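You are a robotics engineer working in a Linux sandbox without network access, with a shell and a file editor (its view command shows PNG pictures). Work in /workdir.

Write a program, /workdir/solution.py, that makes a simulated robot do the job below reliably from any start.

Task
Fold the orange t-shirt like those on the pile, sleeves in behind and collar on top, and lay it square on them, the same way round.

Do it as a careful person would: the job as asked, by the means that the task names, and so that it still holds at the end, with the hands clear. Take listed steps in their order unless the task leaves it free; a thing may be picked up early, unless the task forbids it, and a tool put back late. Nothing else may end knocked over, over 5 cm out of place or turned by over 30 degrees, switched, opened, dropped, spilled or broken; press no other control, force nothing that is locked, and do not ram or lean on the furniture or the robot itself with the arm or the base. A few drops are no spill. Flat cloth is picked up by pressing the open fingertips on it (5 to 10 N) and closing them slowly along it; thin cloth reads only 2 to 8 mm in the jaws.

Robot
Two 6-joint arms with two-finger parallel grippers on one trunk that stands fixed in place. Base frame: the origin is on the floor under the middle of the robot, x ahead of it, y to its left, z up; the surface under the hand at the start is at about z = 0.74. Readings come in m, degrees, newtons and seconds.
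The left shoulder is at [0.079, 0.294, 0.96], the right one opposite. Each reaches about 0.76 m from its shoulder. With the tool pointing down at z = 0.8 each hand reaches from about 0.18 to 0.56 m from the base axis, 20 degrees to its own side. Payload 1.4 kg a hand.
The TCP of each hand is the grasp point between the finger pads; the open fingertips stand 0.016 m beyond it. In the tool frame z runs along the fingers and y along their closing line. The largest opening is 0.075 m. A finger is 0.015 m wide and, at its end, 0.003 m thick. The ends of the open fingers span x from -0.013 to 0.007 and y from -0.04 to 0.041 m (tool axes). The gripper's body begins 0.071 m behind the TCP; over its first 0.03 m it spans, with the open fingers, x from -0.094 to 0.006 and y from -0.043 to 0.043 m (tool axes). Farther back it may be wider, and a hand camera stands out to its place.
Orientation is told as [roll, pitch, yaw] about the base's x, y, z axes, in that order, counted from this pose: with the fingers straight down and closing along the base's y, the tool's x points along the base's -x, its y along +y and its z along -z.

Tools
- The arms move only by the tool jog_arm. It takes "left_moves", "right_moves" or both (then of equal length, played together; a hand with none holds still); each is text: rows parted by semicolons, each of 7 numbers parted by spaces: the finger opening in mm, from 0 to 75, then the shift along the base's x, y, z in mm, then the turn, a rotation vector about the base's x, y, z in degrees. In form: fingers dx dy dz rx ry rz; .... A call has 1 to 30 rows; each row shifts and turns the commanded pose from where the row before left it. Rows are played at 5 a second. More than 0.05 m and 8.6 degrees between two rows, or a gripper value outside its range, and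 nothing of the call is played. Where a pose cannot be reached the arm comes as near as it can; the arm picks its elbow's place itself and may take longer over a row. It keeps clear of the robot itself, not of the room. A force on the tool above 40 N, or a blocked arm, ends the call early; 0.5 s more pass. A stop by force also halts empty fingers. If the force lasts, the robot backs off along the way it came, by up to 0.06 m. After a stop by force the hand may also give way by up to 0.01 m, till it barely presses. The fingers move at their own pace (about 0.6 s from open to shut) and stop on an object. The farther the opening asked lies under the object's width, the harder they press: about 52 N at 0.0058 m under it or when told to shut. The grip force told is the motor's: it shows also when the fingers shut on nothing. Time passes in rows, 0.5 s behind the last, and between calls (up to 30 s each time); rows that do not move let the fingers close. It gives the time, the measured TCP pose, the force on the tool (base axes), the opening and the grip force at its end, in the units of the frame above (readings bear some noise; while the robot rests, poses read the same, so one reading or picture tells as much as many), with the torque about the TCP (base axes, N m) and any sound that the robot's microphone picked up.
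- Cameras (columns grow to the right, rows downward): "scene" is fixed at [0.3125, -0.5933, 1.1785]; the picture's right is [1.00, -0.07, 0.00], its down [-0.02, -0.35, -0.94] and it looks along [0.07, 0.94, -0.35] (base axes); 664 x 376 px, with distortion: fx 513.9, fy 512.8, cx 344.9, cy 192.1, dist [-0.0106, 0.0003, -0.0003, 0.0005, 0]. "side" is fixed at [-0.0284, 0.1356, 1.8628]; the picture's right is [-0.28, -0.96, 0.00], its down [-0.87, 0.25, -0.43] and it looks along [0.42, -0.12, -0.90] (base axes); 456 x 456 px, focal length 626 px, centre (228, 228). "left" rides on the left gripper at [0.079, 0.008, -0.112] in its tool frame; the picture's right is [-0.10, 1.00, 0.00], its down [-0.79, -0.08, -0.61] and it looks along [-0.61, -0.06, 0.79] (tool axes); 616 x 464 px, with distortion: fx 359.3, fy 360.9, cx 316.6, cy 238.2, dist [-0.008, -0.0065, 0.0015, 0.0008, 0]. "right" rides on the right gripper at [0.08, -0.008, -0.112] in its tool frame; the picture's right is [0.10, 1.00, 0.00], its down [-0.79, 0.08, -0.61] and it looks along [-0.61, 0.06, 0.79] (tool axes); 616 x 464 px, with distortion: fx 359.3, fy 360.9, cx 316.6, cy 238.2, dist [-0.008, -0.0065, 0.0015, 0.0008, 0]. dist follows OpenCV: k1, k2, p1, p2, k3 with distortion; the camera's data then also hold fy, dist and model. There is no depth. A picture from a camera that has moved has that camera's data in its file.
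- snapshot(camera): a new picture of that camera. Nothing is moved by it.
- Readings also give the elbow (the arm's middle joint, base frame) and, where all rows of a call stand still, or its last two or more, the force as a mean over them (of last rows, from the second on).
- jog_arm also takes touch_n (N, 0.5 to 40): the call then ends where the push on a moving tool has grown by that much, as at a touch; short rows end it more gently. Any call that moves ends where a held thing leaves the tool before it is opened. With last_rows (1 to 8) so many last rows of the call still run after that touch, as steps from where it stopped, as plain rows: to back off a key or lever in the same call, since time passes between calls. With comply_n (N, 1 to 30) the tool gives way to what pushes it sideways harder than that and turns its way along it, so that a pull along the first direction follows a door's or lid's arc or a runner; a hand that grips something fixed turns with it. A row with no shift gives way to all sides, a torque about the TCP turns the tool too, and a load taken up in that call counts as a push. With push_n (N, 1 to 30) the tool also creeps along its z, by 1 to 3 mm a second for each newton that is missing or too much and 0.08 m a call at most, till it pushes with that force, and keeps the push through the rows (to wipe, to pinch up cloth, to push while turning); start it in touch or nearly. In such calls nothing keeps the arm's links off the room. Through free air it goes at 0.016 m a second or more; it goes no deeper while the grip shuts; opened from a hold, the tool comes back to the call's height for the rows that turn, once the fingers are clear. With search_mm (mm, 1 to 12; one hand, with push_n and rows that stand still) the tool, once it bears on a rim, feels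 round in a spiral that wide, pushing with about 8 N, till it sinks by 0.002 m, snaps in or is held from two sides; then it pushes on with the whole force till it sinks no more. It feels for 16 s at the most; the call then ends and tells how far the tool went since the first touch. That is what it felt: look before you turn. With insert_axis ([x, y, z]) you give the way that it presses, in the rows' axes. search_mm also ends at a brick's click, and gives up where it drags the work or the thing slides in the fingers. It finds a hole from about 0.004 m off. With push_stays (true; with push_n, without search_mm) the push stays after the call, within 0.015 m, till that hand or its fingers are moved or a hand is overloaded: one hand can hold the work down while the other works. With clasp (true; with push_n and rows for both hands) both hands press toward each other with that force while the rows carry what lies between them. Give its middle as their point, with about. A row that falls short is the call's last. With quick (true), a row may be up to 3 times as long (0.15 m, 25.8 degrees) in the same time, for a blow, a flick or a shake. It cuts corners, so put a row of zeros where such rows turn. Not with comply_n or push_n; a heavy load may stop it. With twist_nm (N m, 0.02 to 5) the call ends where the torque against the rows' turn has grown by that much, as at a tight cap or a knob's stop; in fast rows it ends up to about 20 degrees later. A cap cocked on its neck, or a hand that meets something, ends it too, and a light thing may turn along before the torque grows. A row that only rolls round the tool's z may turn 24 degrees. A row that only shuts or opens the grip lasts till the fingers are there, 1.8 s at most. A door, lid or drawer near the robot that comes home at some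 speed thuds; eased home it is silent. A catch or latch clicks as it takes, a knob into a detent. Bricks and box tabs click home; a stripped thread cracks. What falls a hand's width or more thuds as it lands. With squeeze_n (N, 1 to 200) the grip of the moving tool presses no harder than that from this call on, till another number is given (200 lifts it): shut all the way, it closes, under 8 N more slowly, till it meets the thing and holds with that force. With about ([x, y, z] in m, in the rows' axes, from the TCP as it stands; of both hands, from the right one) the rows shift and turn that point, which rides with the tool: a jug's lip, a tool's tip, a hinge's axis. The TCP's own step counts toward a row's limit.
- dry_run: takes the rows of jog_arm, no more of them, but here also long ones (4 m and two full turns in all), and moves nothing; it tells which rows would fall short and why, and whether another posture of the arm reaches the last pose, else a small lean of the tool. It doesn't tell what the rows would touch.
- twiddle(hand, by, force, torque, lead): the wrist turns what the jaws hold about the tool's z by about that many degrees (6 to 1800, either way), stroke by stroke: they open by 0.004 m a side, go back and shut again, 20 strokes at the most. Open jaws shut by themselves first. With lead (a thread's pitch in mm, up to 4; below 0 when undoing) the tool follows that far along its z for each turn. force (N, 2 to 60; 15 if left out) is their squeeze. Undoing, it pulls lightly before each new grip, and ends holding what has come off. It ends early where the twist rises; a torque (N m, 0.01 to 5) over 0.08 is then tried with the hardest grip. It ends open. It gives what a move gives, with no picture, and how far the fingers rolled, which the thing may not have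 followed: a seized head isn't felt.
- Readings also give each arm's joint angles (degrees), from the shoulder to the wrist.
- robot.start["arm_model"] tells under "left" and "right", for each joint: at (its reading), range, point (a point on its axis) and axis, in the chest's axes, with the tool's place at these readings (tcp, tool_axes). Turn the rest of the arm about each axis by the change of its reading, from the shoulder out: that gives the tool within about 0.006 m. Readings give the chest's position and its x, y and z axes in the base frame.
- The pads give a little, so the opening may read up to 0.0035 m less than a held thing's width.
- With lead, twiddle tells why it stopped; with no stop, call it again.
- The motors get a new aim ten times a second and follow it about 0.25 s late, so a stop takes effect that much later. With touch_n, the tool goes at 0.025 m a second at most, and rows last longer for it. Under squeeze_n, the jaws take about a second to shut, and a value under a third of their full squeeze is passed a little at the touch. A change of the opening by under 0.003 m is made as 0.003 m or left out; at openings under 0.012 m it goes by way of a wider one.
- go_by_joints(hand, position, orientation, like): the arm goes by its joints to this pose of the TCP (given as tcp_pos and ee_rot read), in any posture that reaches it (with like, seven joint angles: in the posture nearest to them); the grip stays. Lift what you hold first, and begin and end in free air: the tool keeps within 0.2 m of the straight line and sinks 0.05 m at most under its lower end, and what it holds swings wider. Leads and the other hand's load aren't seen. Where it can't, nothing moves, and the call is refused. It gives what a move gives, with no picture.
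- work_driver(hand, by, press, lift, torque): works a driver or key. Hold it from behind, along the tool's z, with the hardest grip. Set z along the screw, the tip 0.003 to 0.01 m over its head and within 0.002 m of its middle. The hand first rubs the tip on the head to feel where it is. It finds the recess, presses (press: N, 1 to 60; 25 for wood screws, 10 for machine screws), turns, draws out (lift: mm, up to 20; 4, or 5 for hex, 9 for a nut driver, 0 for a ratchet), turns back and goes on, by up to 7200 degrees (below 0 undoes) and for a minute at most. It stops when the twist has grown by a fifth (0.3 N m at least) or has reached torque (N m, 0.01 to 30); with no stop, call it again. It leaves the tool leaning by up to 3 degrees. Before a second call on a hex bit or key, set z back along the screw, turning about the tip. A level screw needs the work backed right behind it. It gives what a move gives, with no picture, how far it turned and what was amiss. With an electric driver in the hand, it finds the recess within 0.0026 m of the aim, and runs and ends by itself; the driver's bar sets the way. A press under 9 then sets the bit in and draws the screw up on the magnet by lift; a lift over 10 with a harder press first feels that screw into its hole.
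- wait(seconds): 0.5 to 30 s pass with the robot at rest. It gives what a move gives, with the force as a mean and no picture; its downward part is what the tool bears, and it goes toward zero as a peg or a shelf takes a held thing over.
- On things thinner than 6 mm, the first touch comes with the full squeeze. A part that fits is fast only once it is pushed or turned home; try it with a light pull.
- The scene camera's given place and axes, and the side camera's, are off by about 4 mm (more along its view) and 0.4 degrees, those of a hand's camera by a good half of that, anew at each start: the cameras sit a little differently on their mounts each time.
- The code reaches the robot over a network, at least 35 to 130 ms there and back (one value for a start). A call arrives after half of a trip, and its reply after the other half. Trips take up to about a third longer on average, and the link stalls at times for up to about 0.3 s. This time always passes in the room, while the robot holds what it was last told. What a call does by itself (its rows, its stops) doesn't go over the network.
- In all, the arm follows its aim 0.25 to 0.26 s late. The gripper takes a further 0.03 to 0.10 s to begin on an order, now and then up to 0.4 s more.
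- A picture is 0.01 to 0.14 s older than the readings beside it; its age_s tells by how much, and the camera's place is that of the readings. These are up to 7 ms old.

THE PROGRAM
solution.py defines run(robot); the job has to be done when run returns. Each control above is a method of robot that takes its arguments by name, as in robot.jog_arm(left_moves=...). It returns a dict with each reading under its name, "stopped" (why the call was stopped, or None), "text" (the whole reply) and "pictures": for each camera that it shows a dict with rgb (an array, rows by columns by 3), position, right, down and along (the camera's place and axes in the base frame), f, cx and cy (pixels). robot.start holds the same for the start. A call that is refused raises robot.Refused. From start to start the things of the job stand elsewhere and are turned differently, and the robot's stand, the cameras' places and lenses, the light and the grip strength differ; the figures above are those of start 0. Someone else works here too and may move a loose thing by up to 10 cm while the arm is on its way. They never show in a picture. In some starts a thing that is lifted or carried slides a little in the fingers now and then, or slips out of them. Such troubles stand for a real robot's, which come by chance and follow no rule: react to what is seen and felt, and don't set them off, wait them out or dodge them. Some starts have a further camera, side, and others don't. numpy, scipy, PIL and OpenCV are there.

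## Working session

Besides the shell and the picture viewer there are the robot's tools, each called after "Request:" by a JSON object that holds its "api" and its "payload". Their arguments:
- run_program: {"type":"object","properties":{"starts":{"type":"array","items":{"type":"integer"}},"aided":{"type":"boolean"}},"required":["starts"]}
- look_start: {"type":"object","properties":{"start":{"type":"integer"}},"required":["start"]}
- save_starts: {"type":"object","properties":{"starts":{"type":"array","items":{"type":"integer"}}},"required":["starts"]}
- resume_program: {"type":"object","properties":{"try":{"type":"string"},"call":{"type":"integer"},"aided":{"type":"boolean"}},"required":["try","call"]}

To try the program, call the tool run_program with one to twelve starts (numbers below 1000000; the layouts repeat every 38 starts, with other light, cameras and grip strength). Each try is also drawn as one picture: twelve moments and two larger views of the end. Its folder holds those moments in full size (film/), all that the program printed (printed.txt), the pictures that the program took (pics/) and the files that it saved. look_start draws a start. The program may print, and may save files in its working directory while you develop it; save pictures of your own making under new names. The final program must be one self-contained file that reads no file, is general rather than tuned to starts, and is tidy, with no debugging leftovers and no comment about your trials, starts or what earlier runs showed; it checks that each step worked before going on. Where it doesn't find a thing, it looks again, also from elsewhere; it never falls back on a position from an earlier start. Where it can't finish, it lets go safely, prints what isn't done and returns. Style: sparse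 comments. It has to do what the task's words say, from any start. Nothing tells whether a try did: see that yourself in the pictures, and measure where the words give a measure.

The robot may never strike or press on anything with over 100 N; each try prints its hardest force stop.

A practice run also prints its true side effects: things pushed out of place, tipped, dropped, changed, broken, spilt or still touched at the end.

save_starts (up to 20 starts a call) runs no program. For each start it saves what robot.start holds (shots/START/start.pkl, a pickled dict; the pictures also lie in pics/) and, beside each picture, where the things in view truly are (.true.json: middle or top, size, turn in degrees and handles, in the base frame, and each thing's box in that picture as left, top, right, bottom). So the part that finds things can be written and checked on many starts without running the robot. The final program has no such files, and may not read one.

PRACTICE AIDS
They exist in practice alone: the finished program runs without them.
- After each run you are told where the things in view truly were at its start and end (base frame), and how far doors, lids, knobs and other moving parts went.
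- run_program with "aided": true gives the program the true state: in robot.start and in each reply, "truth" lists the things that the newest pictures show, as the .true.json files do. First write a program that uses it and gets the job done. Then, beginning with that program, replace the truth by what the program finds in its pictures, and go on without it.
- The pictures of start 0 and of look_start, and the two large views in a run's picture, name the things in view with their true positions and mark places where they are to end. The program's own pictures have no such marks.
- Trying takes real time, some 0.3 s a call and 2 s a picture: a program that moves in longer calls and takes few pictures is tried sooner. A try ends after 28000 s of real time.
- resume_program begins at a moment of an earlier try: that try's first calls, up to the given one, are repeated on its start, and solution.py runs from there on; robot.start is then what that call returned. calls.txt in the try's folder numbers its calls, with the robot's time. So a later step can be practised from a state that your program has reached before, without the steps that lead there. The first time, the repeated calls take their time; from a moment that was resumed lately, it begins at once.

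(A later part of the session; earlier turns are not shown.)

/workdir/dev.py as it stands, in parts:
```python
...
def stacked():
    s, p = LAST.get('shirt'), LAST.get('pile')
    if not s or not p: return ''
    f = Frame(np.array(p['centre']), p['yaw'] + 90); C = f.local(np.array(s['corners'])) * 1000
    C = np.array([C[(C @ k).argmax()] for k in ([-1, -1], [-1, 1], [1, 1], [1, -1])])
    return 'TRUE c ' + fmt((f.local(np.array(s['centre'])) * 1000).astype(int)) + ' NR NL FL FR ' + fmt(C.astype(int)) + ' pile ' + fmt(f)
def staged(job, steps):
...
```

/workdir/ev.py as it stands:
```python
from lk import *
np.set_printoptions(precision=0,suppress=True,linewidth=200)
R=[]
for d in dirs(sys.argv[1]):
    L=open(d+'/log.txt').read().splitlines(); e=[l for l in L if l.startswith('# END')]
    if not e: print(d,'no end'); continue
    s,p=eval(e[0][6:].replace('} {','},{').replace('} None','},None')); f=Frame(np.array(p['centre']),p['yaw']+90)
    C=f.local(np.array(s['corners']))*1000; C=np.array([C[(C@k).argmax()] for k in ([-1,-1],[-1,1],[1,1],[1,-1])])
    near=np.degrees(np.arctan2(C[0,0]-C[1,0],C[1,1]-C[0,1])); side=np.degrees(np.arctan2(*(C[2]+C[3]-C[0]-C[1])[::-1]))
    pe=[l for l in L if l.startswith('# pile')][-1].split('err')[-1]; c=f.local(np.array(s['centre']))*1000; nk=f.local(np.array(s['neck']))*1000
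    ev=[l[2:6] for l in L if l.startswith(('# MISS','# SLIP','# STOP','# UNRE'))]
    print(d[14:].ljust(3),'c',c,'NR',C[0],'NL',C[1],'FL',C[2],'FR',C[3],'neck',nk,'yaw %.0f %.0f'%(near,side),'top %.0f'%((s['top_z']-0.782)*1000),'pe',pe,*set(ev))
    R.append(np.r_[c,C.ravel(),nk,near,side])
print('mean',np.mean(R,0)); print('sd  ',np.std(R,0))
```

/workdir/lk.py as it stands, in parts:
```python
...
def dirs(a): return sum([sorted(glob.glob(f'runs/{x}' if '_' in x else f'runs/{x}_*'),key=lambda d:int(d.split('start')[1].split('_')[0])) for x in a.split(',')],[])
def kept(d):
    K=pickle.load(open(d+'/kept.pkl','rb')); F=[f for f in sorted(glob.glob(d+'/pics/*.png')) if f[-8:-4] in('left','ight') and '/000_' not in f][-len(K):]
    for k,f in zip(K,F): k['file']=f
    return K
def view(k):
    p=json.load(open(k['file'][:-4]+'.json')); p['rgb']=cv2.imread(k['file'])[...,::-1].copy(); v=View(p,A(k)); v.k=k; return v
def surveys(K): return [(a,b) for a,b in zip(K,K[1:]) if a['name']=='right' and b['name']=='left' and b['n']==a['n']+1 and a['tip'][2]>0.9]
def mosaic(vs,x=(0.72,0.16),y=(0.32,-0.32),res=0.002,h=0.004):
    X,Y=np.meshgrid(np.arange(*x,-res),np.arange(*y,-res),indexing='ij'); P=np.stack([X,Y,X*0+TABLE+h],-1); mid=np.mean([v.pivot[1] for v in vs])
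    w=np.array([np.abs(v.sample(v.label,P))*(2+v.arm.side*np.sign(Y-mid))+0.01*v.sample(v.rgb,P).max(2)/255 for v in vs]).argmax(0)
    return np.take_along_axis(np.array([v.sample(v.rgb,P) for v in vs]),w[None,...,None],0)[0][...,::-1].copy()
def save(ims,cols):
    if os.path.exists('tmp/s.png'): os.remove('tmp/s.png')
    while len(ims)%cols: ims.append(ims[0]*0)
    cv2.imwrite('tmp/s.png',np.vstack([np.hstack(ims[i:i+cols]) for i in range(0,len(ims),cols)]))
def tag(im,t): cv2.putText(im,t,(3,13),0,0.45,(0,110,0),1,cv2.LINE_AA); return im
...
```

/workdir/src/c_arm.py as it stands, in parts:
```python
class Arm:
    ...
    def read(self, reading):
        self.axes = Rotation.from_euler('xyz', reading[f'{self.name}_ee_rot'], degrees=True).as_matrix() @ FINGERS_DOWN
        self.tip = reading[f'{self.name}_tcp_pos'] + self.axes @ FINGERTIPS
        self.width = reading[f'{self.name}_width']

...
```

Request:
{"api": "run_program", "payload": {"starts": [13,15,16,17,18,19,21,23,24,36,32,4], "aided": true}}

```text
start 13: the program ran to its end; ended at 282 s after 190 calls; force stops 0; side effects: none; picture: runs/044_start13/film.png
truly, at the start (base frame, m): orange t-shirt middle [0.474, 0.11, 0.742], its own corners (two of the hem, then the upper outer ends) [[0.248, -0.064, 0.742], [0.237, 0.269, 0.742], [0.581, 0.366, 0.743], [0.597, -0.138, 0.743]], the middle of its top edge [0.677, 0.117, 0.742], 100% lying open; folded orange t-shirt middle [0.47, -0.344, 0.771], turned -79.0 degrees; folded orange t-shirt middle [0.481, -0.332, 0.75], turned -82.0 degrees
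truly, at the end (base frame, m): orange t-shirt middle [0.45, -0.345, 0.793], its own corners (two of the hem, then the upper outer ends) [[0.55, -0.307, 0.791], [0.561, -0.341, 0.792], [0.446, -0.39, 0.791], [0.481, -0.357, 0.804]], the middle of its top edge [0.545, -0.315, 0.792], 29% lying open; folded orange t-shirt middle [0.47, -0.344, 0.771], turned -79.0 degrees; folded orange t-shirt middle [0.481, -0.332, 0.75], turned -82.0 degrees
Stopped, because the edges of the shirt on the pile were not seen. Not done: squaring it with the pile

start 15: the program ran to its end; ended at 245 s after 155 calls; force stops 0; side effects: none; picture: runs/044_start15/film.png
truly, at the start (base frame, m): orange t-shirt middle [0.436, 0.065, 0.742], its own corners (two of the hem, then the upper outer ends) [[0.224, -0.126, 0.742], [0.188, 0.206, 0.742], [0.523, 0.328, 0.743], [0.577, -0.174, 0.743]], the middle of its top edge [0.638, 0.086, 0.742], 100% lying open; folded orange t-shirt middle [0.377, -0.415, 0.771], turned -111.0 degrees; folded orange t-shirt middle [0.387, -0.412, 0.75], turned -114.0 degrees
truly, at the end (base frame, m): orange t-shirt middle [0.372, -0.391, 0.791], its own corners (two of the hem, then the upper outer ends) [[0.477, -0.37, 0.791], [0.461, -0.429, 0.791], [0.405, -0.367, 0.786], [0.393, -0.414, 0.793]], the middle of its top edge [0.473, -0.43, 0.789], 29% lying open; folded orange t-shirt middle [0.377, -0.415, 0.771], turned -111.0 degrees; folded orange t-shirt middle [0.387, -0.412, 0.75], turned -114.0 degrees
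Stopped, because the edges of the shirt on the pile were not seen. Not done: squaring it with the pile

start 16: the program ran to its end; ended at 236 s after 158 calls; force stops 0; side effects: none; picture: runs/044_start16/film.png
truly, at the start (base frame, m): orange t-shirt middle [0.466, 0.088, 0.742], its own corners (two of the hem, then the upper outer ends) [[0.206, -0.03, 0.742], [0.271, 0.297, 0.742], [0.628, 0.313, 0.743], [0.529, -0.182, 0.743]], the middle of its top edge [0.665, 0.048, 0.742], 100% lying open; folded orange t-shirt middle [0.415, -0.417, 0.771], turned -88.0 degrees; folded orange t-shirt middle [0.425, -0.412, 0.75], turned -90.0 degrees
truly, at the end (base frame, m): orange t-shirt middle [0.4, -0.419, 0.793], its own corners (two of the hem, then the upper outer ends) [[0.512, -0.348, 0.787], [0.504, -0.418, 0.792], [0.419, -0.372, 0.794], [0.427, -0.47, 0.795]], the middle of its top edge [0.503, -0.402, 0.792], 27% lying open; folded orange t-shirt middle [0.415, -0.417, 0.771], turned -88.0 degrees
Stopped, because the edges of the shirt on the pile were not seen. Not done: squaring it with the pile

start 17: the program ran to its end; ended at 291 s after 200 calls; force stops 2, the hardest at 40 N; side effects: none; picture: runs/044_start17/film.png
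truly, at the start (base frame, m): orange t-shirt middle [0.425, 0.001, 0.742], its own corners (two of the hem, then the upper outer ends) [[0.191, -0.162, 0.742], [0.197, 0.171, 0.742], [0.544, 0.251, 0.743], [0.536, -0.253, 0.743]], the middle of its top edge [0.628, -0.003, 0.742], 100% lying open; folded orange t-shirt middle [0.493, -0.475, 0.771], turned -63.0 degrees; folded orange t-shirt middle [0.499, -0.47, 0.75], turned -66.0 degrees
truly, at the end (base frame, m): orange t-shirt middle [0.48, -0.452, 0.786], its own corners (two of the hem, then the upper outer ends) [[0.523, -0.334, 0.78], [0.557, -0.442, 0.79], [0.502, -0.434, 0.786], [0.484, -0.419, 0.787]], the middle of its top edge [0.58, -0.411, 0.791], 31% lying open; folded orange t-shirt middle [0.493, -0.475, 0.771], turned -63.0 degrees; folded orange t-shirt middle [0.499, -0.47, 0.75], turned -66.0 degrees
Stopped, because the edges of the shirt on the pile were not seen. Not done: squaring it with the pile

start 18: the program ran to its end; ended at 244 s after 154 calls; force stops 0; side effects: none; picture: runs/044_start18/film.png
truly, at the start (base frame, m): orange t-shirt middle [0.534, -0.068, 0.742], its own corners (two of the hem, then the upper outer ends) [[0.303, -0.236, 0.742], [0.302, 0.097, 0.742], [0.648, 0.185, 0.743], [0.65, -0.32, 0.743]], the middle of its top edge [0.737, -0.067, 0.742], 100% lying open; folded orange t-shirt middle [0.45, -0.458, 0.771], turned -93.0 degrees; folded orange t-shirt middle [0.46, -0.458, 0.75], turned -95.0 degrees
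truly, at the end (base frame, m): orange t-shirt middle [0.428, -0.444, 0.793], its own corners (two of the hem, then the upper outer ends) [[0.525, -0.398, 0.79], [0.523, -0.457, 0.79], [0.444, -0.433, 0.786], [0.427, -0.444, 0.791]], the middle of its top edge [0.535, -0.444, 0.79], 29% lying open; folded orange t-shirt middle [0.45, -0.458, 0.771], turned -93.0 degrees; folded orange t-shirt middle [0.46, -0.458, 0.75], turned -95.0 degrees
Stopped, because the edges of the shirt on the pile were not seen. Not done: squaring it with the pile

start 19: the program ran to its end; ended at 283 s after 186 calls; force stops 0; side effects: none; picture: runs/044_start19/film.png
truly, at the start (base frame, m): orange t-shirt middle [0.477, 0.115, 0.742], its own corners (two of the hem, then the upper outer ends) [[0.288, -0.099, 0.742], [0.214, 0.226, 0.742], [0.532, 0.387, 0.743], [0.645, -0.105, 0.743]], the middle of its top edge [0.675, 0.161, 0.742], 100% lying open; folded orange t-shirt middle [0.398, -0.341, 0.771], turned -87.0 degrees; folded orange t-shirt middle [0.409, -0.336, 0.75], turned -89.0 degrees
truly, at the end (base frame, m): orange t-shirt middle [0.377, -0.324, 0.793], its own corners (two of the hem, then the upper outer ends) [[0.458, -0.275, 0.79], [0.471, -0.334, 0.794], [0.398, -0.341, 0.786], [0.367, -0.344, 0.798]], the middle of its top edge [0.489, -0.311, 0.784], 28% lying open; folded orange t-shirt middle [0.398, -0.341, 0.771], turned -87.0 degrees; folded orange t-shirt middle [0.409, -0.336, 0.75], turned -89.0 degrees
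Stopped, because the edges of the shirt on the pile were not seen. Not done: squaring it with the pile

start 21: the program ran to its end; ended at 318 s after 219 calls; force stops 1, the hardest at 40 N; side effects: none; picture: runs/044_start21/film.png
truly, at the start (base frame, m): orange t-shirt middle [0.475, -0.065, 0.742], its own corners (two of the hem, then the upper outer ends) [[0.252, -0.242, 0.742], [0.236, 0.091, 0.742], [0.578, 0.193, 0.743], [0.602, -0.311, 0.743]], the middle of its top edge [0.678, -0.055, 0.742], 100% lying open; folded orange t-shirt middle [0.333, -0.47, 0.771], turned -98.0 degrees; folded orange t-shirt middle [0.343, -0.474, 0.75], turned -100.0 degrees
truly, at the end (base frame, m): orange t-shirt middle [0.321, -0.473, 0.795], its own corners (two of the hem, then the upper outer ends) [[0.429, -0.458, 0.796], [0.421, -0.543, 0.785], [0.337, -0.499, 0.786], [0.325, -0.462, 0.787]], the middle of its top edge [0.415, -0.498, 0.803], 29% lying open; folded orange t-shirt middle [0.333, -0.47, 0.771], turned -98.0 degrees; folded orange t-shirt middle [0.343, -0.474, 0.75], turned -100.0 degrees
Stopped, because the edges of the shirt on the pile were not seen. Not done: squaring it with the pile

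start 23: the program ran to its end; ended at 239 s after 158 calls; force stops 0; side effects: none; picture: runs/044_start23/film.png
truly, at the start (base frame, m): orange t-shirt middle [0.528, -0.036, 0.742], its own corners (two of the hem, then the upper outer ends) [[0.306, -0.215, 0.742], [0.288, 0.118, 0.742], [0.628, 0.222, 0.743], [0.657, -0.281, 0.743]], the middle of its top edge [0.731, -0.024, 0.742], 100% lying open; folded orange t-shirt middle [0.408, -0.416, 0.771], turned -103.0 degrees; folded orange t-shirt middle [0.418, -0.416, 0.75], turned -106.0 degrees
truly, at the end (base frame, m): orange t-shirt middle [0.396, -0.42, 0.793], its own corners (two of the hem, then the upper outer ends) [[0.51, -0.409, 0.795], [0.5, -0.458, 0.792], [0.406, -0.456, 0.791], [0.405, -0.433, 0.799]], the middle of its top edge [0.49, -0.448, 0.79], 29% lying open; folded orange t-shirt middle [0.408, -0.416, 0.771], turned -103.0 degrees; folded orange t-shirt middle [0.418, -0.416, 0.75], turned -106.0 degrees
Stopped, because the edges of the shirt on the pile were not seen. Not done: squaring it with the pile

start 24: the program ran to its end; ended at 242 s after 163 calls; force stops 0; side effects: none; picture: runs/044_start24/film.png
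truly, at the start (base frame, m): orange t-shirt middle [0.531, -0.07, 0.742], its own corners (two of the hem, then the upper outer ends) [[0.321, -0.263, 0.742], [0.281, 0.067, 0.742], [0.615, 0.194, 0.743], [0.675, -0.307, 0.743]], the middle of its top edge [0.732, -0.046, 0.742], 100% lying open; folded orange t-shirt middle [0.447, -0.489, 0.771], turned -109.0 degrees; folded orange t-shirt middle [0.456, -0.487, 0.75], turned -111.0 degrees
truly, at the end (base frame, m): orange t-shirt middle [0.452, -0.483, 0.793], its own corners (two of the hem, then the upper outer ends) [[0.55, -0.482, 0.79], [0.542, -0.53, 0.792], [0.465, -0.512, 0.79], [0.452, -0.5, 0.804]], the middle of its top edge [0.552, -0.533, 0.792], 29% lying open; folded orange t-shirt middle [0.447, -0.489, 0.771], turned -109.0 degrees; folded orange t-shirt middle [0.456, -0.487, 0.75], turned -111.0 degrees
Stopped, because the edges of the shirt on the pile were not seen. Not done: squaring it with the pile

start 36: the program ran to its end; ended at 272 s after 176 calls; force stops 0; side effects: none; picture: runs/044_start36/film.png
truly, at the start (base frame, m): orange t-shirt middle [0.431, 0.014, 0.742], its own corners (two of the hem, then the upper outer ends) [[0.186, -0.131, 0.742], [0.215, 0.201, 0.742], [0.568, 0.256, 0.743], [0.523, -0.247, 0.743]], the middle of its top edge [0.633, -0.004, 0.742], 100% lying open; folded orange t-shirt middle [0.384, -0.465, 0.771], turned -92.0 degrees; folded orange t-shirt middle [0.394, -0.463, 0.75], turned -94.0 degrees
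truly, at the end (base frame, m): orange t-shirt middle [0.379, -0.448, 0.792], its own corners (two of the hem, then the upper outer ends) [[0.465, -0.409, 0.787], [0.477, -0.49, 0.79], [0.404, -0.452, 0.786], [0.405, -0.44, 0.796]], the middle of its top edge [0.482, -0.444, 0.789], 31% lying open; folded orange t-shirt middle [0.384, -0.465, 0.771], turned -92.0 degrees; folded orange t-shirt middle [0.394, -0.463, 0.75], turned -94.0 degrees
Stopped, because the edges of the shirt on the pile were not seen. Not done: squaring it with the pile

start 32: the program ran to its end; ended at 44 s after 32 calls; force stops 0; side effects: none; picture: runs/044_start32/film.png
truly, at the start (base frame, m): orange t-shirt middle [0.448, -0.113, 0.742], its own corners (two of the hem, then the upper outer ends) [[0.197, -0.248, 0.742], [0.24, 0.082, 0.742], [0.594, 0.123, 0.743], [0.529, -0.378, 0.743]], the middle of its top edge [0.649, -0.139, 0.742], 100% lying open; folded orange t-shirt middle [0.429, -0.522, 0.771], turned -64.0 degrees; folded orange t-shirt middle [0.436, -0.517, 0.75], turned -66.0 degrees
truly, at the end (base frame, m): orange t-shirt middle [0.428, -0.021, 0.744], its own corners (two of the hem, then the upper outer ends) [[0.231, -0.165, 0.742], [0.22, 0.168, 0.742], [0.578, 0.208, 0.742], [0.486, -0.287, 0.743]], the middle of its top edge [0.619, -0.055, 0.742], 98% lying open; folded orange t-shirt middle [0.429, -0.522, 0.771], turned -64.0 degrees; folded orange t-shirt middle [0.436, -0.517, 0.75], turned -66.0 degrees
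Stopped, because an arm could not get where it had to go. Not done: bringing the shirt within reach, folding the sleeves in, folding the shirt in half, laying it on the pile, squaring it with the pile

start 4: the program ran to its end; ended at 236 s after 161 calls; force stops 0; side effects: none; picture: runs/044_start4/film.png
truly, at the start (base frame, m): orange t-shirt middle [0.538, -0.002, 0.742], its own corners (two of the hem, then the upper outer ends) [[0.315, -0.179, 0.742], [0.299, 0.154, 0.742], [0.641, 0.256, 0.743], [0.665, -0.248, 0.743]], the middle of its top edge [0.741, 0.008, 0.742], 100% lying open; folded orange t-shirt middle [0.452, -0.438, 0.771], turned -91.0 degrees; folded orange t-shirt middle [0.462, -0.436, 0.75], turned -93.0 degrees
truly, at the end (base frame, m): orange t-shirt middle [0.442, -0.406, 0.786], its own corners (two of the hem, then the upper outer ends) [[0.544, -0.38, 0.796], [0.548, -0.444, 0.79], [0.461, -0.389, 0.787], [0.435, -0.384, 0.788]], the middle of its top edge [0.543, -0.381, 0.799], 30% lying open; folded orange t-shirt middle [0.447, -0.448, 0.771], turned -86.0 degrees; folded orange t-shirt middle [0.461, -0.437, 0.75], turned -92.0 degrees
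Stopped, because the edges of the shirt on the pile were not seen. Not done: squaring it with the pile
```

```bash
cd /workdir && sed -i "s/l.startswith('# pile')\]/l.startswith(('# pile','# close'))]/" ev.py && python3 ev.py 044; cat > sq.py <<'E'
from lk import *
import re
for d in dirs(sys.argv[1]):
    L=open(d+'/log.txt').read().splitlines(); print('==',d[14:],'q',[l.split()[5] for l in L if l.startswith('# shirt')],[l[8:] for l in L if l.startswith('# spots')][:1],[l[8:] for l in L if l.startswith('# strip')])
    if len(sys.argv)>2:
      i=[i for i,l in enumerate(L) if l.startswith('# STAGE 4')]
      for l in L[i[0]:] if i else []:
        if l.startswith('# edges 1'): a=l.split(' TRUE')[0][10:]
        elif l.startswith('# edges -1'): print('  L',a,'R',l[11:].replace('NR NL FL FR','').replace('TRUE',''))
        elif l.startswith('# shove'): print('  ',l)
E
python3 sq.py 044 1
```

```text
4   c [-2. 42.] NR [-89. -62.] NL [-93. 130.] FL [120. 109.] FR [110. -59.] neck [100.  60.] yaw 1 -2 top 31 pe  [10.4 -7.3  1.7]
13  c [-20.   3.] NR [-110.  -92.] NL [-121.   80.] FL [92. 90.] FR [ 98. -80.] neck [79. 14.] yaw 4 3 top 35 pe  [2.  1.1 2.7]
15  c [-13.  21.] NR [-96. -87.] NL [-123.  101.] FL [ 75. 120.] FR [ 95. -58.] neck [95. 20.] yaw 8 7 top 29 pe  [ 3.5 -6.2  1.4]
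16  c [-15.  -1.] NR [-105.  -94.] NL [-112.   76.] FL [ 78. 114.] FR [ 92. -85.] neck [88. 12.] yaw 2 7 top 37 pe  [3.5 3.3 0.9]
17  c [-1. 26.] NR [-92. -82.] NL [-98. 123.] FL [ 95. 133.] FR [ 94. -84.] neck [107.  18.] yaw 2 1 top 29 pe  [ 1.8 -4.4 -1.5] MISS STOP
18  c [-23.  13.] NR [-106.  -90.] NL [-128.   86.] FL [ 70. 120.] FR [ 87. -78.] neck [84. 18.] yaw 7 7 top 35 pe  [ 6.6 -1.2  0.5]
19  c [-20.  18.] NR [-103.  -88.] NL [-123.   97.] FL [ 70. 116.] FR [ 90. -59.] neck [92. 25.] yaw 6 7 top 36 pe  [ 4.5 -2.5  2.3]
21  c [-11.  -5.] NR [-104.  -98.] NL [-105.   86.] FL [104.  88.] FR [  80. -105.] neck [ 85. -16.] yaw 0 -1 top 39 pe  [ 2.9 -6.2  1.4] SLIP MISS STOP
23  c [-11.  -7.] NR [-106.  -96.] NL [-112.   77.] FL [100.  90.] FR [108. -86.] neck [ 87. -13.] yaw 2 3 top 35 pe  [ 4.6 -2.4 -0. ]
24  c [3. 7.] NR [-89. -90.] NL [-90.  98.] FL [102. 105.] FR [109. -92.] neck [114.  -7.] yaw 0 1 top 38 pe  [ 8.  -5.7  1. ]
32  c [219. 451.] NR [-21. 408.] NL [115. 712.] FL [451. 602.] FR [237. 221.] neck [375. 336.] yaw -24 -27 top -13 pe  [ 6.4  4.4 -0.6] STOP
36  c [-6. 17.] NR [-92. -91.] NL [-113.  102.] FL [ 66. 131.] FR [111. -68.] neck [97. 24.] yaw 6 8 top 31 pe  [  0.5 -14.    0.4]
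mean [  8.  49. -93. -47. -92. 147. 119. 152. 109. -53. 117.  41.   1.   1.]
sd   [ 64. 122.  23. 137.  63. 171. 101. 137.  40.  84.  78.  91.   8.   9.]
== 4 q ['0.992', '0.990'] ['[[0.060 -0.120] [0.060 0.120]]'] ['<0.447 -0.004 -2.5> [0.431 0.181]', '<0.338 -0.002 -6.0> [0.226 0.206]']
== 13 q ['0.988', '0.905', '0.893'] ['[[0.060 -0.120] [0.060 0.120]]'] ['<0.438 0.027 5.0> [0.430 0.162]', '<0.446 0.009 1.0> [0.429 0.162]', '<0.331 0.008 -3.0> [0.210 0.195]']
== 15 q ['0.992', '0.939'] ['[[0.300 -0.120] [0.300 0.120]]'] ['<0.450 0.004 3.0> [0.428 0.188]', '<0.341 -0.003 4.0> [0.212 0.208]']
== 16 q ['0.995', '0.753'] ['[[0.300 -0.120] [0.300 0.120]]'] ['<0.437 0.022 0.0> [0.416 0.184]', '<0.327 0.022 0.0> [0.214 0.198]']
== 17 q ['0.993', '0.952', '0.919'] ['[[0.060 0.040] [0.300 0.120]]'] ['<0.456 -0.023 -11.5> [0.424 0.203]', '<0.488 -0.003 -5.5> [0.427 0.204]', '<0.359 0.035 0.0> [0.200 0.235]']
== 18 q ['0.990', '0.988'] ['[[0.060 -0.120] [0.060 0.120]]'] ['<0.439 -0.005 -1.0> [0.429 0.181]', '<0.320 0.007 -6.5> [0.201 0.200]']
== 19 q ['0.992', '0.817', '0.909'] ['[[0.060 -0.120] [0.060 0.120]]'] ['<0.437 0.022 9.0> [0.430 0.173]', '<0.449 -0.001 5.0> [0.429 0.173]', '<0.334 -0.013 7.0> [0.222 0.187]']
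== 21 q ['0.995', '0.853', '0.799', '0.739'] ['[[0.060 -0.120] [0.060 0.120]]'] ['<0.436 -0.001 6.5> [0.418 0.177]', '<0.328 -0.022 2.0> [0.201 0.206]']
== 23 q ['0.993', '0.987'] ['[[0.060 -0.120] [0.060 0.120]]'] ['<0.432 -0.000 0.0> [0.431 0.177]', '<0.314 -0.002 -0.5> [0.210 0.198]']
== 24 q ['0.992', '0.958'] ['[[0.060 -0.120] [0.060 0.120]]'] ['<0.429 -0.006 -0.5> [0.430 0.178]', '<0.316 0.002 -2.0> [0.218 0.202]']
== 32 q ['0.993', '0.748'] ['[[0.060 -0.120] [0.060 0.120]]'] []
== 36 q ['0.990', '0.922'] ['[[0.300 -0.120] [0.300 0.120]]'] ['<0.463 -0.030 -3.5> [0.434 0.189]', '<0.479 -0.011 -1.0> [0.437 0.188]', '<0.364 -0.003 0.0> [0.208 0.214]']
```

```bash
cd /workdir && for s in 17 21 32; do echo == $s; grep -B1 -E '^# (STOP|SLIP|MISS|UNREACH)' runs/044_start$s/log.txt | grep -v '^--' | cut -c1-190 | head -12; done; python3 - <<'E'
from lk import *
ims=[]
for s in (16,17,19,21,32,13):
    d=f'runs/044_start{s}'; K=kept(d); L=open(d+'/log.txt').read().splitlines(); n=[int(l.split()[4]) for l in L if l.startswith('# STAGE 1')]
    print(s,[l[2:].split(' [[')[0] if 'shirt' in l else l[2:] for l in L if l.startswith(('# shirt','# spots','# edge '))])
    S=[p for p in surveys(K) if not n or p[0]['n']<=n[0]]
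    for p in (S[1],S[-1]): ims.append(tag(mosaic([view(k) for k in p],x=(0.74,0.16),y=(0.32,-0.32),res=0.0032),f"{s} #{p[0]['n']}"))
K=kept('runs/044_start18'); 
for k in K[-6:-3]: ims.append(cv2.resize(cv2.imread(k['file'])[::-1,::-1],ims[0].shape[1::-1]))
save(ims,6)
E
```

```text
== 17
14 17.8 drag prepare l [0.498 0.112 0.718] err [ 2  2 23] [  0  -1 -23] F [-9  4  6] w 0.0701
# STOP ["right hand out of reach, approached as far as the arm canrow 9 (row 9: the arm would meet the robot's body; short by 0.004 m and 0.0 degrees)"] None
15 18.6 drag prepare l [0.529 0.134 0.718] err [-29 -20  23] [  0  -1 -23] F [-8  4  8] w 0.0699
# STOP ["right hand out of reach, approached as far as the arm canrow 1 (row 1: the arm would meet the robot's body; short by 0.009 m and 0.0 degrees)"] None
17 21.3 settle drag l [0.524 0.147 0.740] err [ 14 -31  17] [ -1  -5 -23] F [-26  10   7] w 0.0701
# STOP [] stopped in row 2 (left hand): the force on the tool passed its limit at 40 N (the readings are from after the stop); the commanded pose is now the measured one
18 22.0 drag prepare l [0.529 0.134 0.800] err [  4 -17 -46] [ -1  -4 -23] F [ 7 -3  0] w 0.0701
# STOP [] stopped in row 1 (left hand): the force on the tool passed its limit at 40 N (the readings are from after the stop); the commanded pose is now the measured one
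26 31.2 drag prepare l [0.480 0.113 0.718] err [16 -6 38] [ -1  -4 -24] F [0 0 2] w 0.0701
# STOP ["right hand out of reach, approached as far as the arm canrow 6 (row 6: the arm would meet the robot's body; short by 0.004 m and 0.0 degrees)"] None
27 32.0 drag prepare l [0.529 0.134 0.718] err [-37 -25  25] [  0  -3 -24] F [-3  1  4] w 0.0701
# STOP ["right hand out of reach, approached as far as the arm canrow 1 (row 1: the arm would meet the robot's body; short by 0.008 m and 0.0 degrees)"] None
== 21
19 22.0 settle drag l [0.246 0.151 0.729] err [ 47 -30  13] [ -2  -9 -26] F [ 4 -4 11] w 0.0701
# STOP ["left hand out of reach, approached as far as the arm canrow 1 (row 1: the arm would meet the robot's body; short by 0.004 m and 0.0 degrees)"] None
94 126.4 carry fold_hem l [0.243 0.025 0.758] err [-20  93 -14] [ 0 13  2] F [ 0 -1 -1] w 0.0017
# STOP [] stopped in row 4 (left hand): the force on the tool passed its limit at 40 N (the readings are from after the stop); the commanded pose is now the measured one
# SLIP
110 151.0 pinch fold_hem l [0.259 0.083 0.729] err [ 4  8 14] [-5  7  1] F [-2  6 13] w 0.0
# MISS
== 32
21 27.5 travel drag l [0.513 0.079 0.800] err [-6 11 39] [  0  -9 -29] F [-8  5 -2] w 0.0701
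# STOP ['left hand out of reach, approached as far as the arm canrow 9 (row 9: the arm would meet the other arm; short by 0.006 m and 2.0 degrees)'] None
22 28.3 go travel l [0.513 0.079 0.800] err [-2  5 15] [  0  -9 -25] F [-5  4 -1] w 0.0701
# STOP ['left hand out of reach, approached as far as the arm canrow 1 (row 1: the arm would meet the other arm; short by 0.02 m and 2.0 degrees)'] None
24 31.0 go let_go l [0.511 0.083 0.875] err [  5  -2 -38] [  0 -11 -25] F [ 0  0 -3] w 0.0236
# STOP ['right hand out of reach, approached as far as the arm canrow 3 (row 3: the arm would meet the other arm; short by 0.01 m and 0.0 degrees)'] None
25 31.8 travel overlook r [0.370 -0.545 0.950] err [-110  594 -134] [-1  1 22] F [ 0 -1 -2] w 0.0243
# STOP ['right hand out of reach, approached as far as the arm canrow 1 (row 1: the arm would meet the other arm; short by 0.018 m and 0.0 degrees)'] None
16 ['shirt <0.237 0.126 -10.6> 0.995', 'edge 0.172 goal <0.230 0.000 2.0>', 'spots [[0.300 -0.120] [0.300 0.120]]', 'shirt <0.219 0.013 3.9> 0.753']
17 ['shirt <0.195 -0.002 -1.1> 0.993', 'edge 0.170 goal <0.230 0.000 2.0>', 'spots [[0.060 0.040] [0.300 0.120]]', 'shirt <0.181 -0.010 0.6> 0.952', 'spots [[0.060 0.040] [0.300 0.120]]', 'shirt <0.218 0.007 0.6> 0.919']
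19 ['shirt <0.249 0.070 12.5> 0.992', 'edge 0.175 goal <0.230 0.012 2.0>', 'spots [[0.060 -0.120] [0.060 0.120]]', 'shirt <0.206 0.014 7.8> 0.817', 'spots [[0.300 -0.120] [0.060 -0.040]]', 'shirt <0.228 0.001 5.3> 0.909']
21 ['shirt <0.245 -0.074 2.8> 0.995', 'edge 0.179 goal <0.230 0.000 2.0>', 'spots [[0.060 -0.120] [0.060 0.120]]', 'shirt <0.211 0.008 -3.0> 0.853', 'spots [[0.060 0.040] [0.300 0.120]]', 'shirt <0.230 0.020 -3.7> 0.799', 'spots [[0.060 -0.120] [0.300 0.120]]', 'shirt <0.228 0.006 1.0> 0.739']
32 ['shirt <0.220 -0.088 -7.9> 0.993', 'edge 0.173 goal <0.230 0.000 2.0>', 'spots [[0.060 -0.120] [0.060 0.120]]', 'shirt <0.195 0.019 -11.2> 0.748', 'spots [[0.060 0.040] [0.300 0.120]]']
13 ['shirt <0.241 0.097 1.9> 0.988', 'edge 0.222 goal <0.230 0.022 2.0>', 'spots [[0.060 -0.120] [0.060 0.120]]', 'shirt <0.204 0.020 6.7> 0.905', 'spots [[0.300 -0.120] [0.060 -0.040]]', 'shirt <0.225 0.010 5.0> 0.893']
```

View /workdir/tmp/s.png

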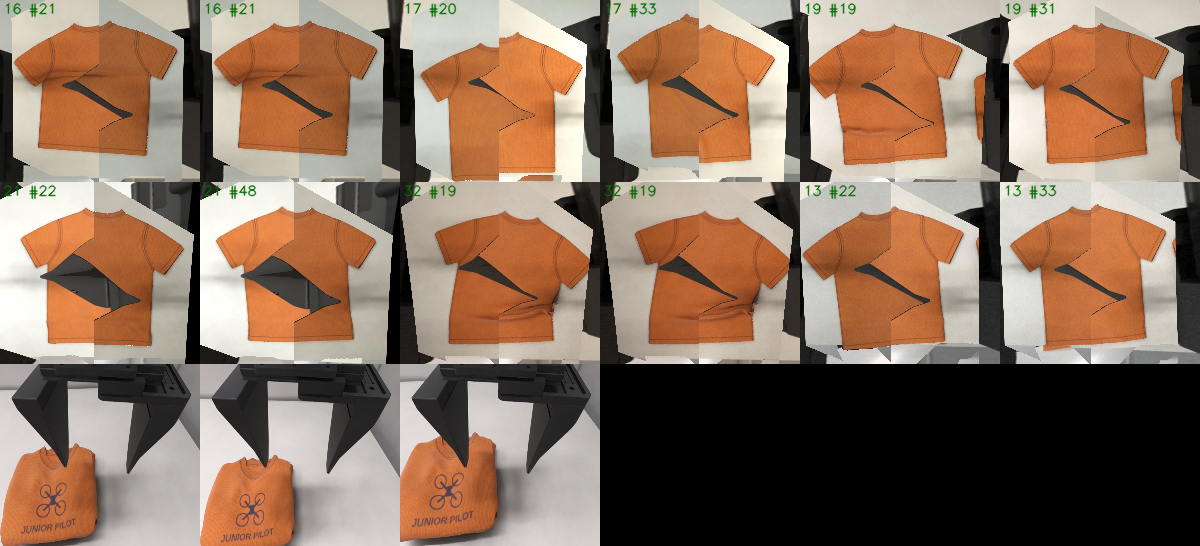

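```bash
cd /workdir && grep -E 'shove' runs/044_start17/log.txt | head -8 | cut -c1-130; echo; sed -n '/^8[5-9] /p;/^9[0-5] /p' runs/044_start21/log.txt | cut -c1-130; echo; grep -E '^# (packet|close|pile)| tow ' runs/044_start4/log.txt | tail -12| cut -c1-130; python3 - <<'E'
from lk import *
ims=[]
K=kept('runs/044_start4'); L=open('runs/044_start4/log.txt').read().splitlines(); n=[int(l.split()[4]) for l in L if l.startswith('# STAGE 4')][0]
for k in [k for k in K if k['n']<=n][-2:]+K[-3:-2]: ims.append(tag(cv2.resize(cv2.imread(k['file'])[::-1,::-1],(400,300)),str(k['n'])))
K=kept('runs/044_start21')
for k in [k for k in K if 84<=k['n']<=101][:3]: ims.append(tag(cv2.resize(cv2.imread(k['file'])[::-1,::-1],(400,300)),str(k['n'])))
save(ims,3)
E
```

```text
105 149.7 travel shove l [0.505 -0.033 0.820] err [ -8   8 -10] [  1 -21 -34] F [-7  4  1] w 0.075
106 150.9 go shove l [0.505 -0.033 0.770] err [-2  4 -5] [  1 -21 -33] F [0 1 2] w 0.075
107 153.8 shove fold_half l [0.505 -0.033 0.718] err [ 8 -6 34] [  1 -22 -33] F [-7  6 12] w 0.0749
108 155.4 shove fold_half l [0.514 0.009 0.718] err [ 12 -34  33] [ -1 -23 -33] F [ 2 -6 11] w 0.0749
109 156.6 settle shove l [0.510 0.038 0.718] err [ 24 -39  33] [ -1 -25 -33] F [ 2 -6 10] w 0.075
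110 157.3 settle shove l [0.500 0.041 0.718] err [ 33 -41  34] [ -1 -26 -33] F [ 4 -6 11] w 0.075
111 158.1 settle shove l [0.493 0.043 0.718] err [ 38 -42  34] [ -1 -28 -33] F [ 3 -6 10] w 0.075
112 158.9 settle shove l [0.489 0.044 0.718] err [ 42 -42  35] [ -1 -28 -33] F [ 4 -4 10] w 0.075

85 115.5 go pinch l [0.245 0.120 0.753] err [-47  38  -7] [-2 18  1] F [-1  4  7] w 0.0293
86 117.8 settle pinch l [0.292 0.082 0.753] err [-52  38  -7] [-2 19  1] F [-4  4  4] w 0.0283
87 118.5 settle pinch l [0.296 0.083 0.753] err [-55  38  -7] [-2 20  1] F [-5  3  3] w 0.0283
88 119.3 settle pinch l [0.298 0.083 0.753] err [-55  36  -7] [-2 20  2] F [-5  2  1] w 0.0283
89 120.1 settle pinch l [0.299 0.083 0.753] err [-54  35  -7] [-2 20  2] F [-5  1  3] w 0.0283
90 121.8 go pinch l [0.299 0.083 0.733] err [-54  34  13] [-2 21  2] F [-2  2 16] w 0.0283
92 124.1 pinch fold_hem l [0.300 0.069 0.732] err [-56  54  14] [ 1 21  2] F [ 0  8 16] w 0.0017
93 125.0 pinch fold_hem l [0.246 0.106 0.740] err [-7 21  3] [-5 12  1] F [ 8  5 20] w 0.0017
94 126.4 carry fold_hem l [0.243 0.025 0.758] err [-20  93 -14] [ 0 13  2] F [ 0 -1 -1] w 0.0017
95 127.2 carry fold_hem l [0.245 0.100 0.748] err [-10  12  -5] [-2 10  1] F [ 0  0 -1] w 0.0017

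# pile <0.459 -0.440 0.5> 0.954 err [ 7.3 -2.2  1.5]
# pile <0.460 -0.439 1.1> 0.986 err [ 8.2 -0.4  2.1]
# packet <0.380 -0.041 109.0> 0.207 0.213 err [11.3  0.6  2. ]
# pile <0.459 -0.443 -0.7> 0.979 err [ 7.  -4.7  0.3]
# close <0.462 -0.445 0.7> 0.966 err [10.4 -7.3  1.7]
140 206.1 tow stack r [0.581 -0.386 0.880] err [ 4 -1 -2] [ 13 -24   6] F [ 6 -2  0] w 0.0016
141 211.2 tow stack r [0.372 -0.531 0.798] err [ 6 -2 10] [ 20  -1 -46] F [1 0 2] w 0.0016
142 212.0 settle tow r [0.366 -0.529 0.798] err [5 2 3] [ 20   0 -46] F [ 3 -1  1] w 0.0016
144 214.2 tow stack r [0.344 -0.550 0.888] err [  7  -4 -11] [  1  -1 -46] F [1 0 0] w 0.0257
```

View /workdir/tmp/s.png

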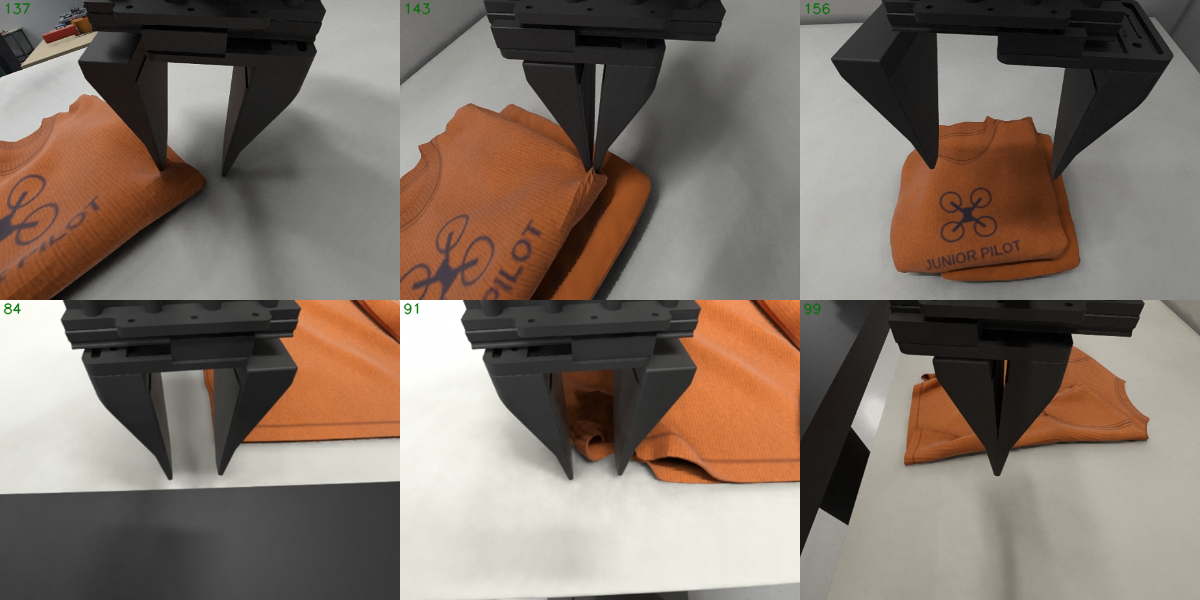

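```bash
cd /workdir && awk '/^# left half/{f=1} f&&n<6{print substr($0,1,140); n++}' runs/044_start21/log.txt; grep -h '^# left half' runs/044_*/log.txt runs/039_*/log.txt | cut -c12-70 | paste - - ; grep -E '^# (corner|profile) right' runs/044_start21/log.txt | head -6;  python3 lk.py 044_start21 5 '[3:8]' 'x=(0.72,0.16),y=(0.3,-0.3),res=0.0025'
```

```text
# left half <0.227 -0.013 2.3> 0.782 [0.020 1.343]
82 110.1 travel park r [0.320 -0.360 0.930] err [ 0  0 -2] [ 1  1 31] F [4 0 1] w 0.0
83 114.0 travel pinch l [0.238 0.146 0.790] err [-41  32 -16] [-3 18  1] F [ 3  0 -1] w 0.029
# corner left [0.220 0.153 0.740] [0.227 0.128 0.740]
85 115.5 go pinch l [0.245 0.120 0.753] err [-47  38  -7] [-2 18  1] F [-1  4  7] w 0.0293
86 117.8 settle pinch l [0.292 0.082 0.753] err [-52  38  -7] [-2 19  1] F [-4  4  4] w 0.0283
 <0.230 -0.004 4.9> 0.850 [0.015 0.077]	 <0.235 -0.011 2.8> 0.899 [0.013 0.369]
 <0.227 0.016 -1.8> 0.858 [0.008 5.629]	 <0.221 -0.001 1.4> 0.868 [0.008 0.742]
 <0.222 -0.012 0.1> 0.886 [0.012 0.222]	 <0.229 -0.006 6.4> 0.845 [0.007 1.031]
 <0.227 -0.013 2.3> 0.782 [0.020 1.343]	 <0.219 -0.009 1.3> 0.892 [0.009 0.457]
 <0.215 -0.007 -0.4> 0.888 [0.011 0.061]	 <0.234 -0.026 4.1> 0.913 [0.014 0.512]
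 <0.226 -0.016 4.2> 0.909 [0.016 2.476]	 <0.238 0.076 -2.5> 0.904 [0.014 0.120]
 <0.235 -0.023 0.8> 0.867 [0.012 0.719]	 <0.238 -0.020 3.2> 0.919 [0.009 0.107]
 <0.233 -0.016 5.6> 0.917 [0.022 6.510]	 <0.231 -0.029 1.5> 0.889 [0.015 1.042]
 <0.277 0.073 -1.6> 0.893 [0.010 0.387]	 <0.233 -0.010 -1.8> 0.854 [0.016 0.434]
 <0.242 -0.028 1.9> 0.873 [0.014 0.396]	 <0.231 -0.020 0.5> 0.893 [0.015 0.453]
# corner right [0.231 -0.160 0.740] [0.234 -0.166 0.740]
# profile right [0.105 0.114 0.148 0.244 0.161] 0.244 0.308
# corner right [0.537 -0.232 0.740] [0.539 -0.240 0.740]
# profile right [0.107 0.106 0.094 0.092 0.099] 0.107 0.040
# corner right [0.634 -0.077 0.740] [0.638 -0.082 0.740]
# corner right [0.457 -0.139 0.740] [0.463 -0.142 0.740]
```

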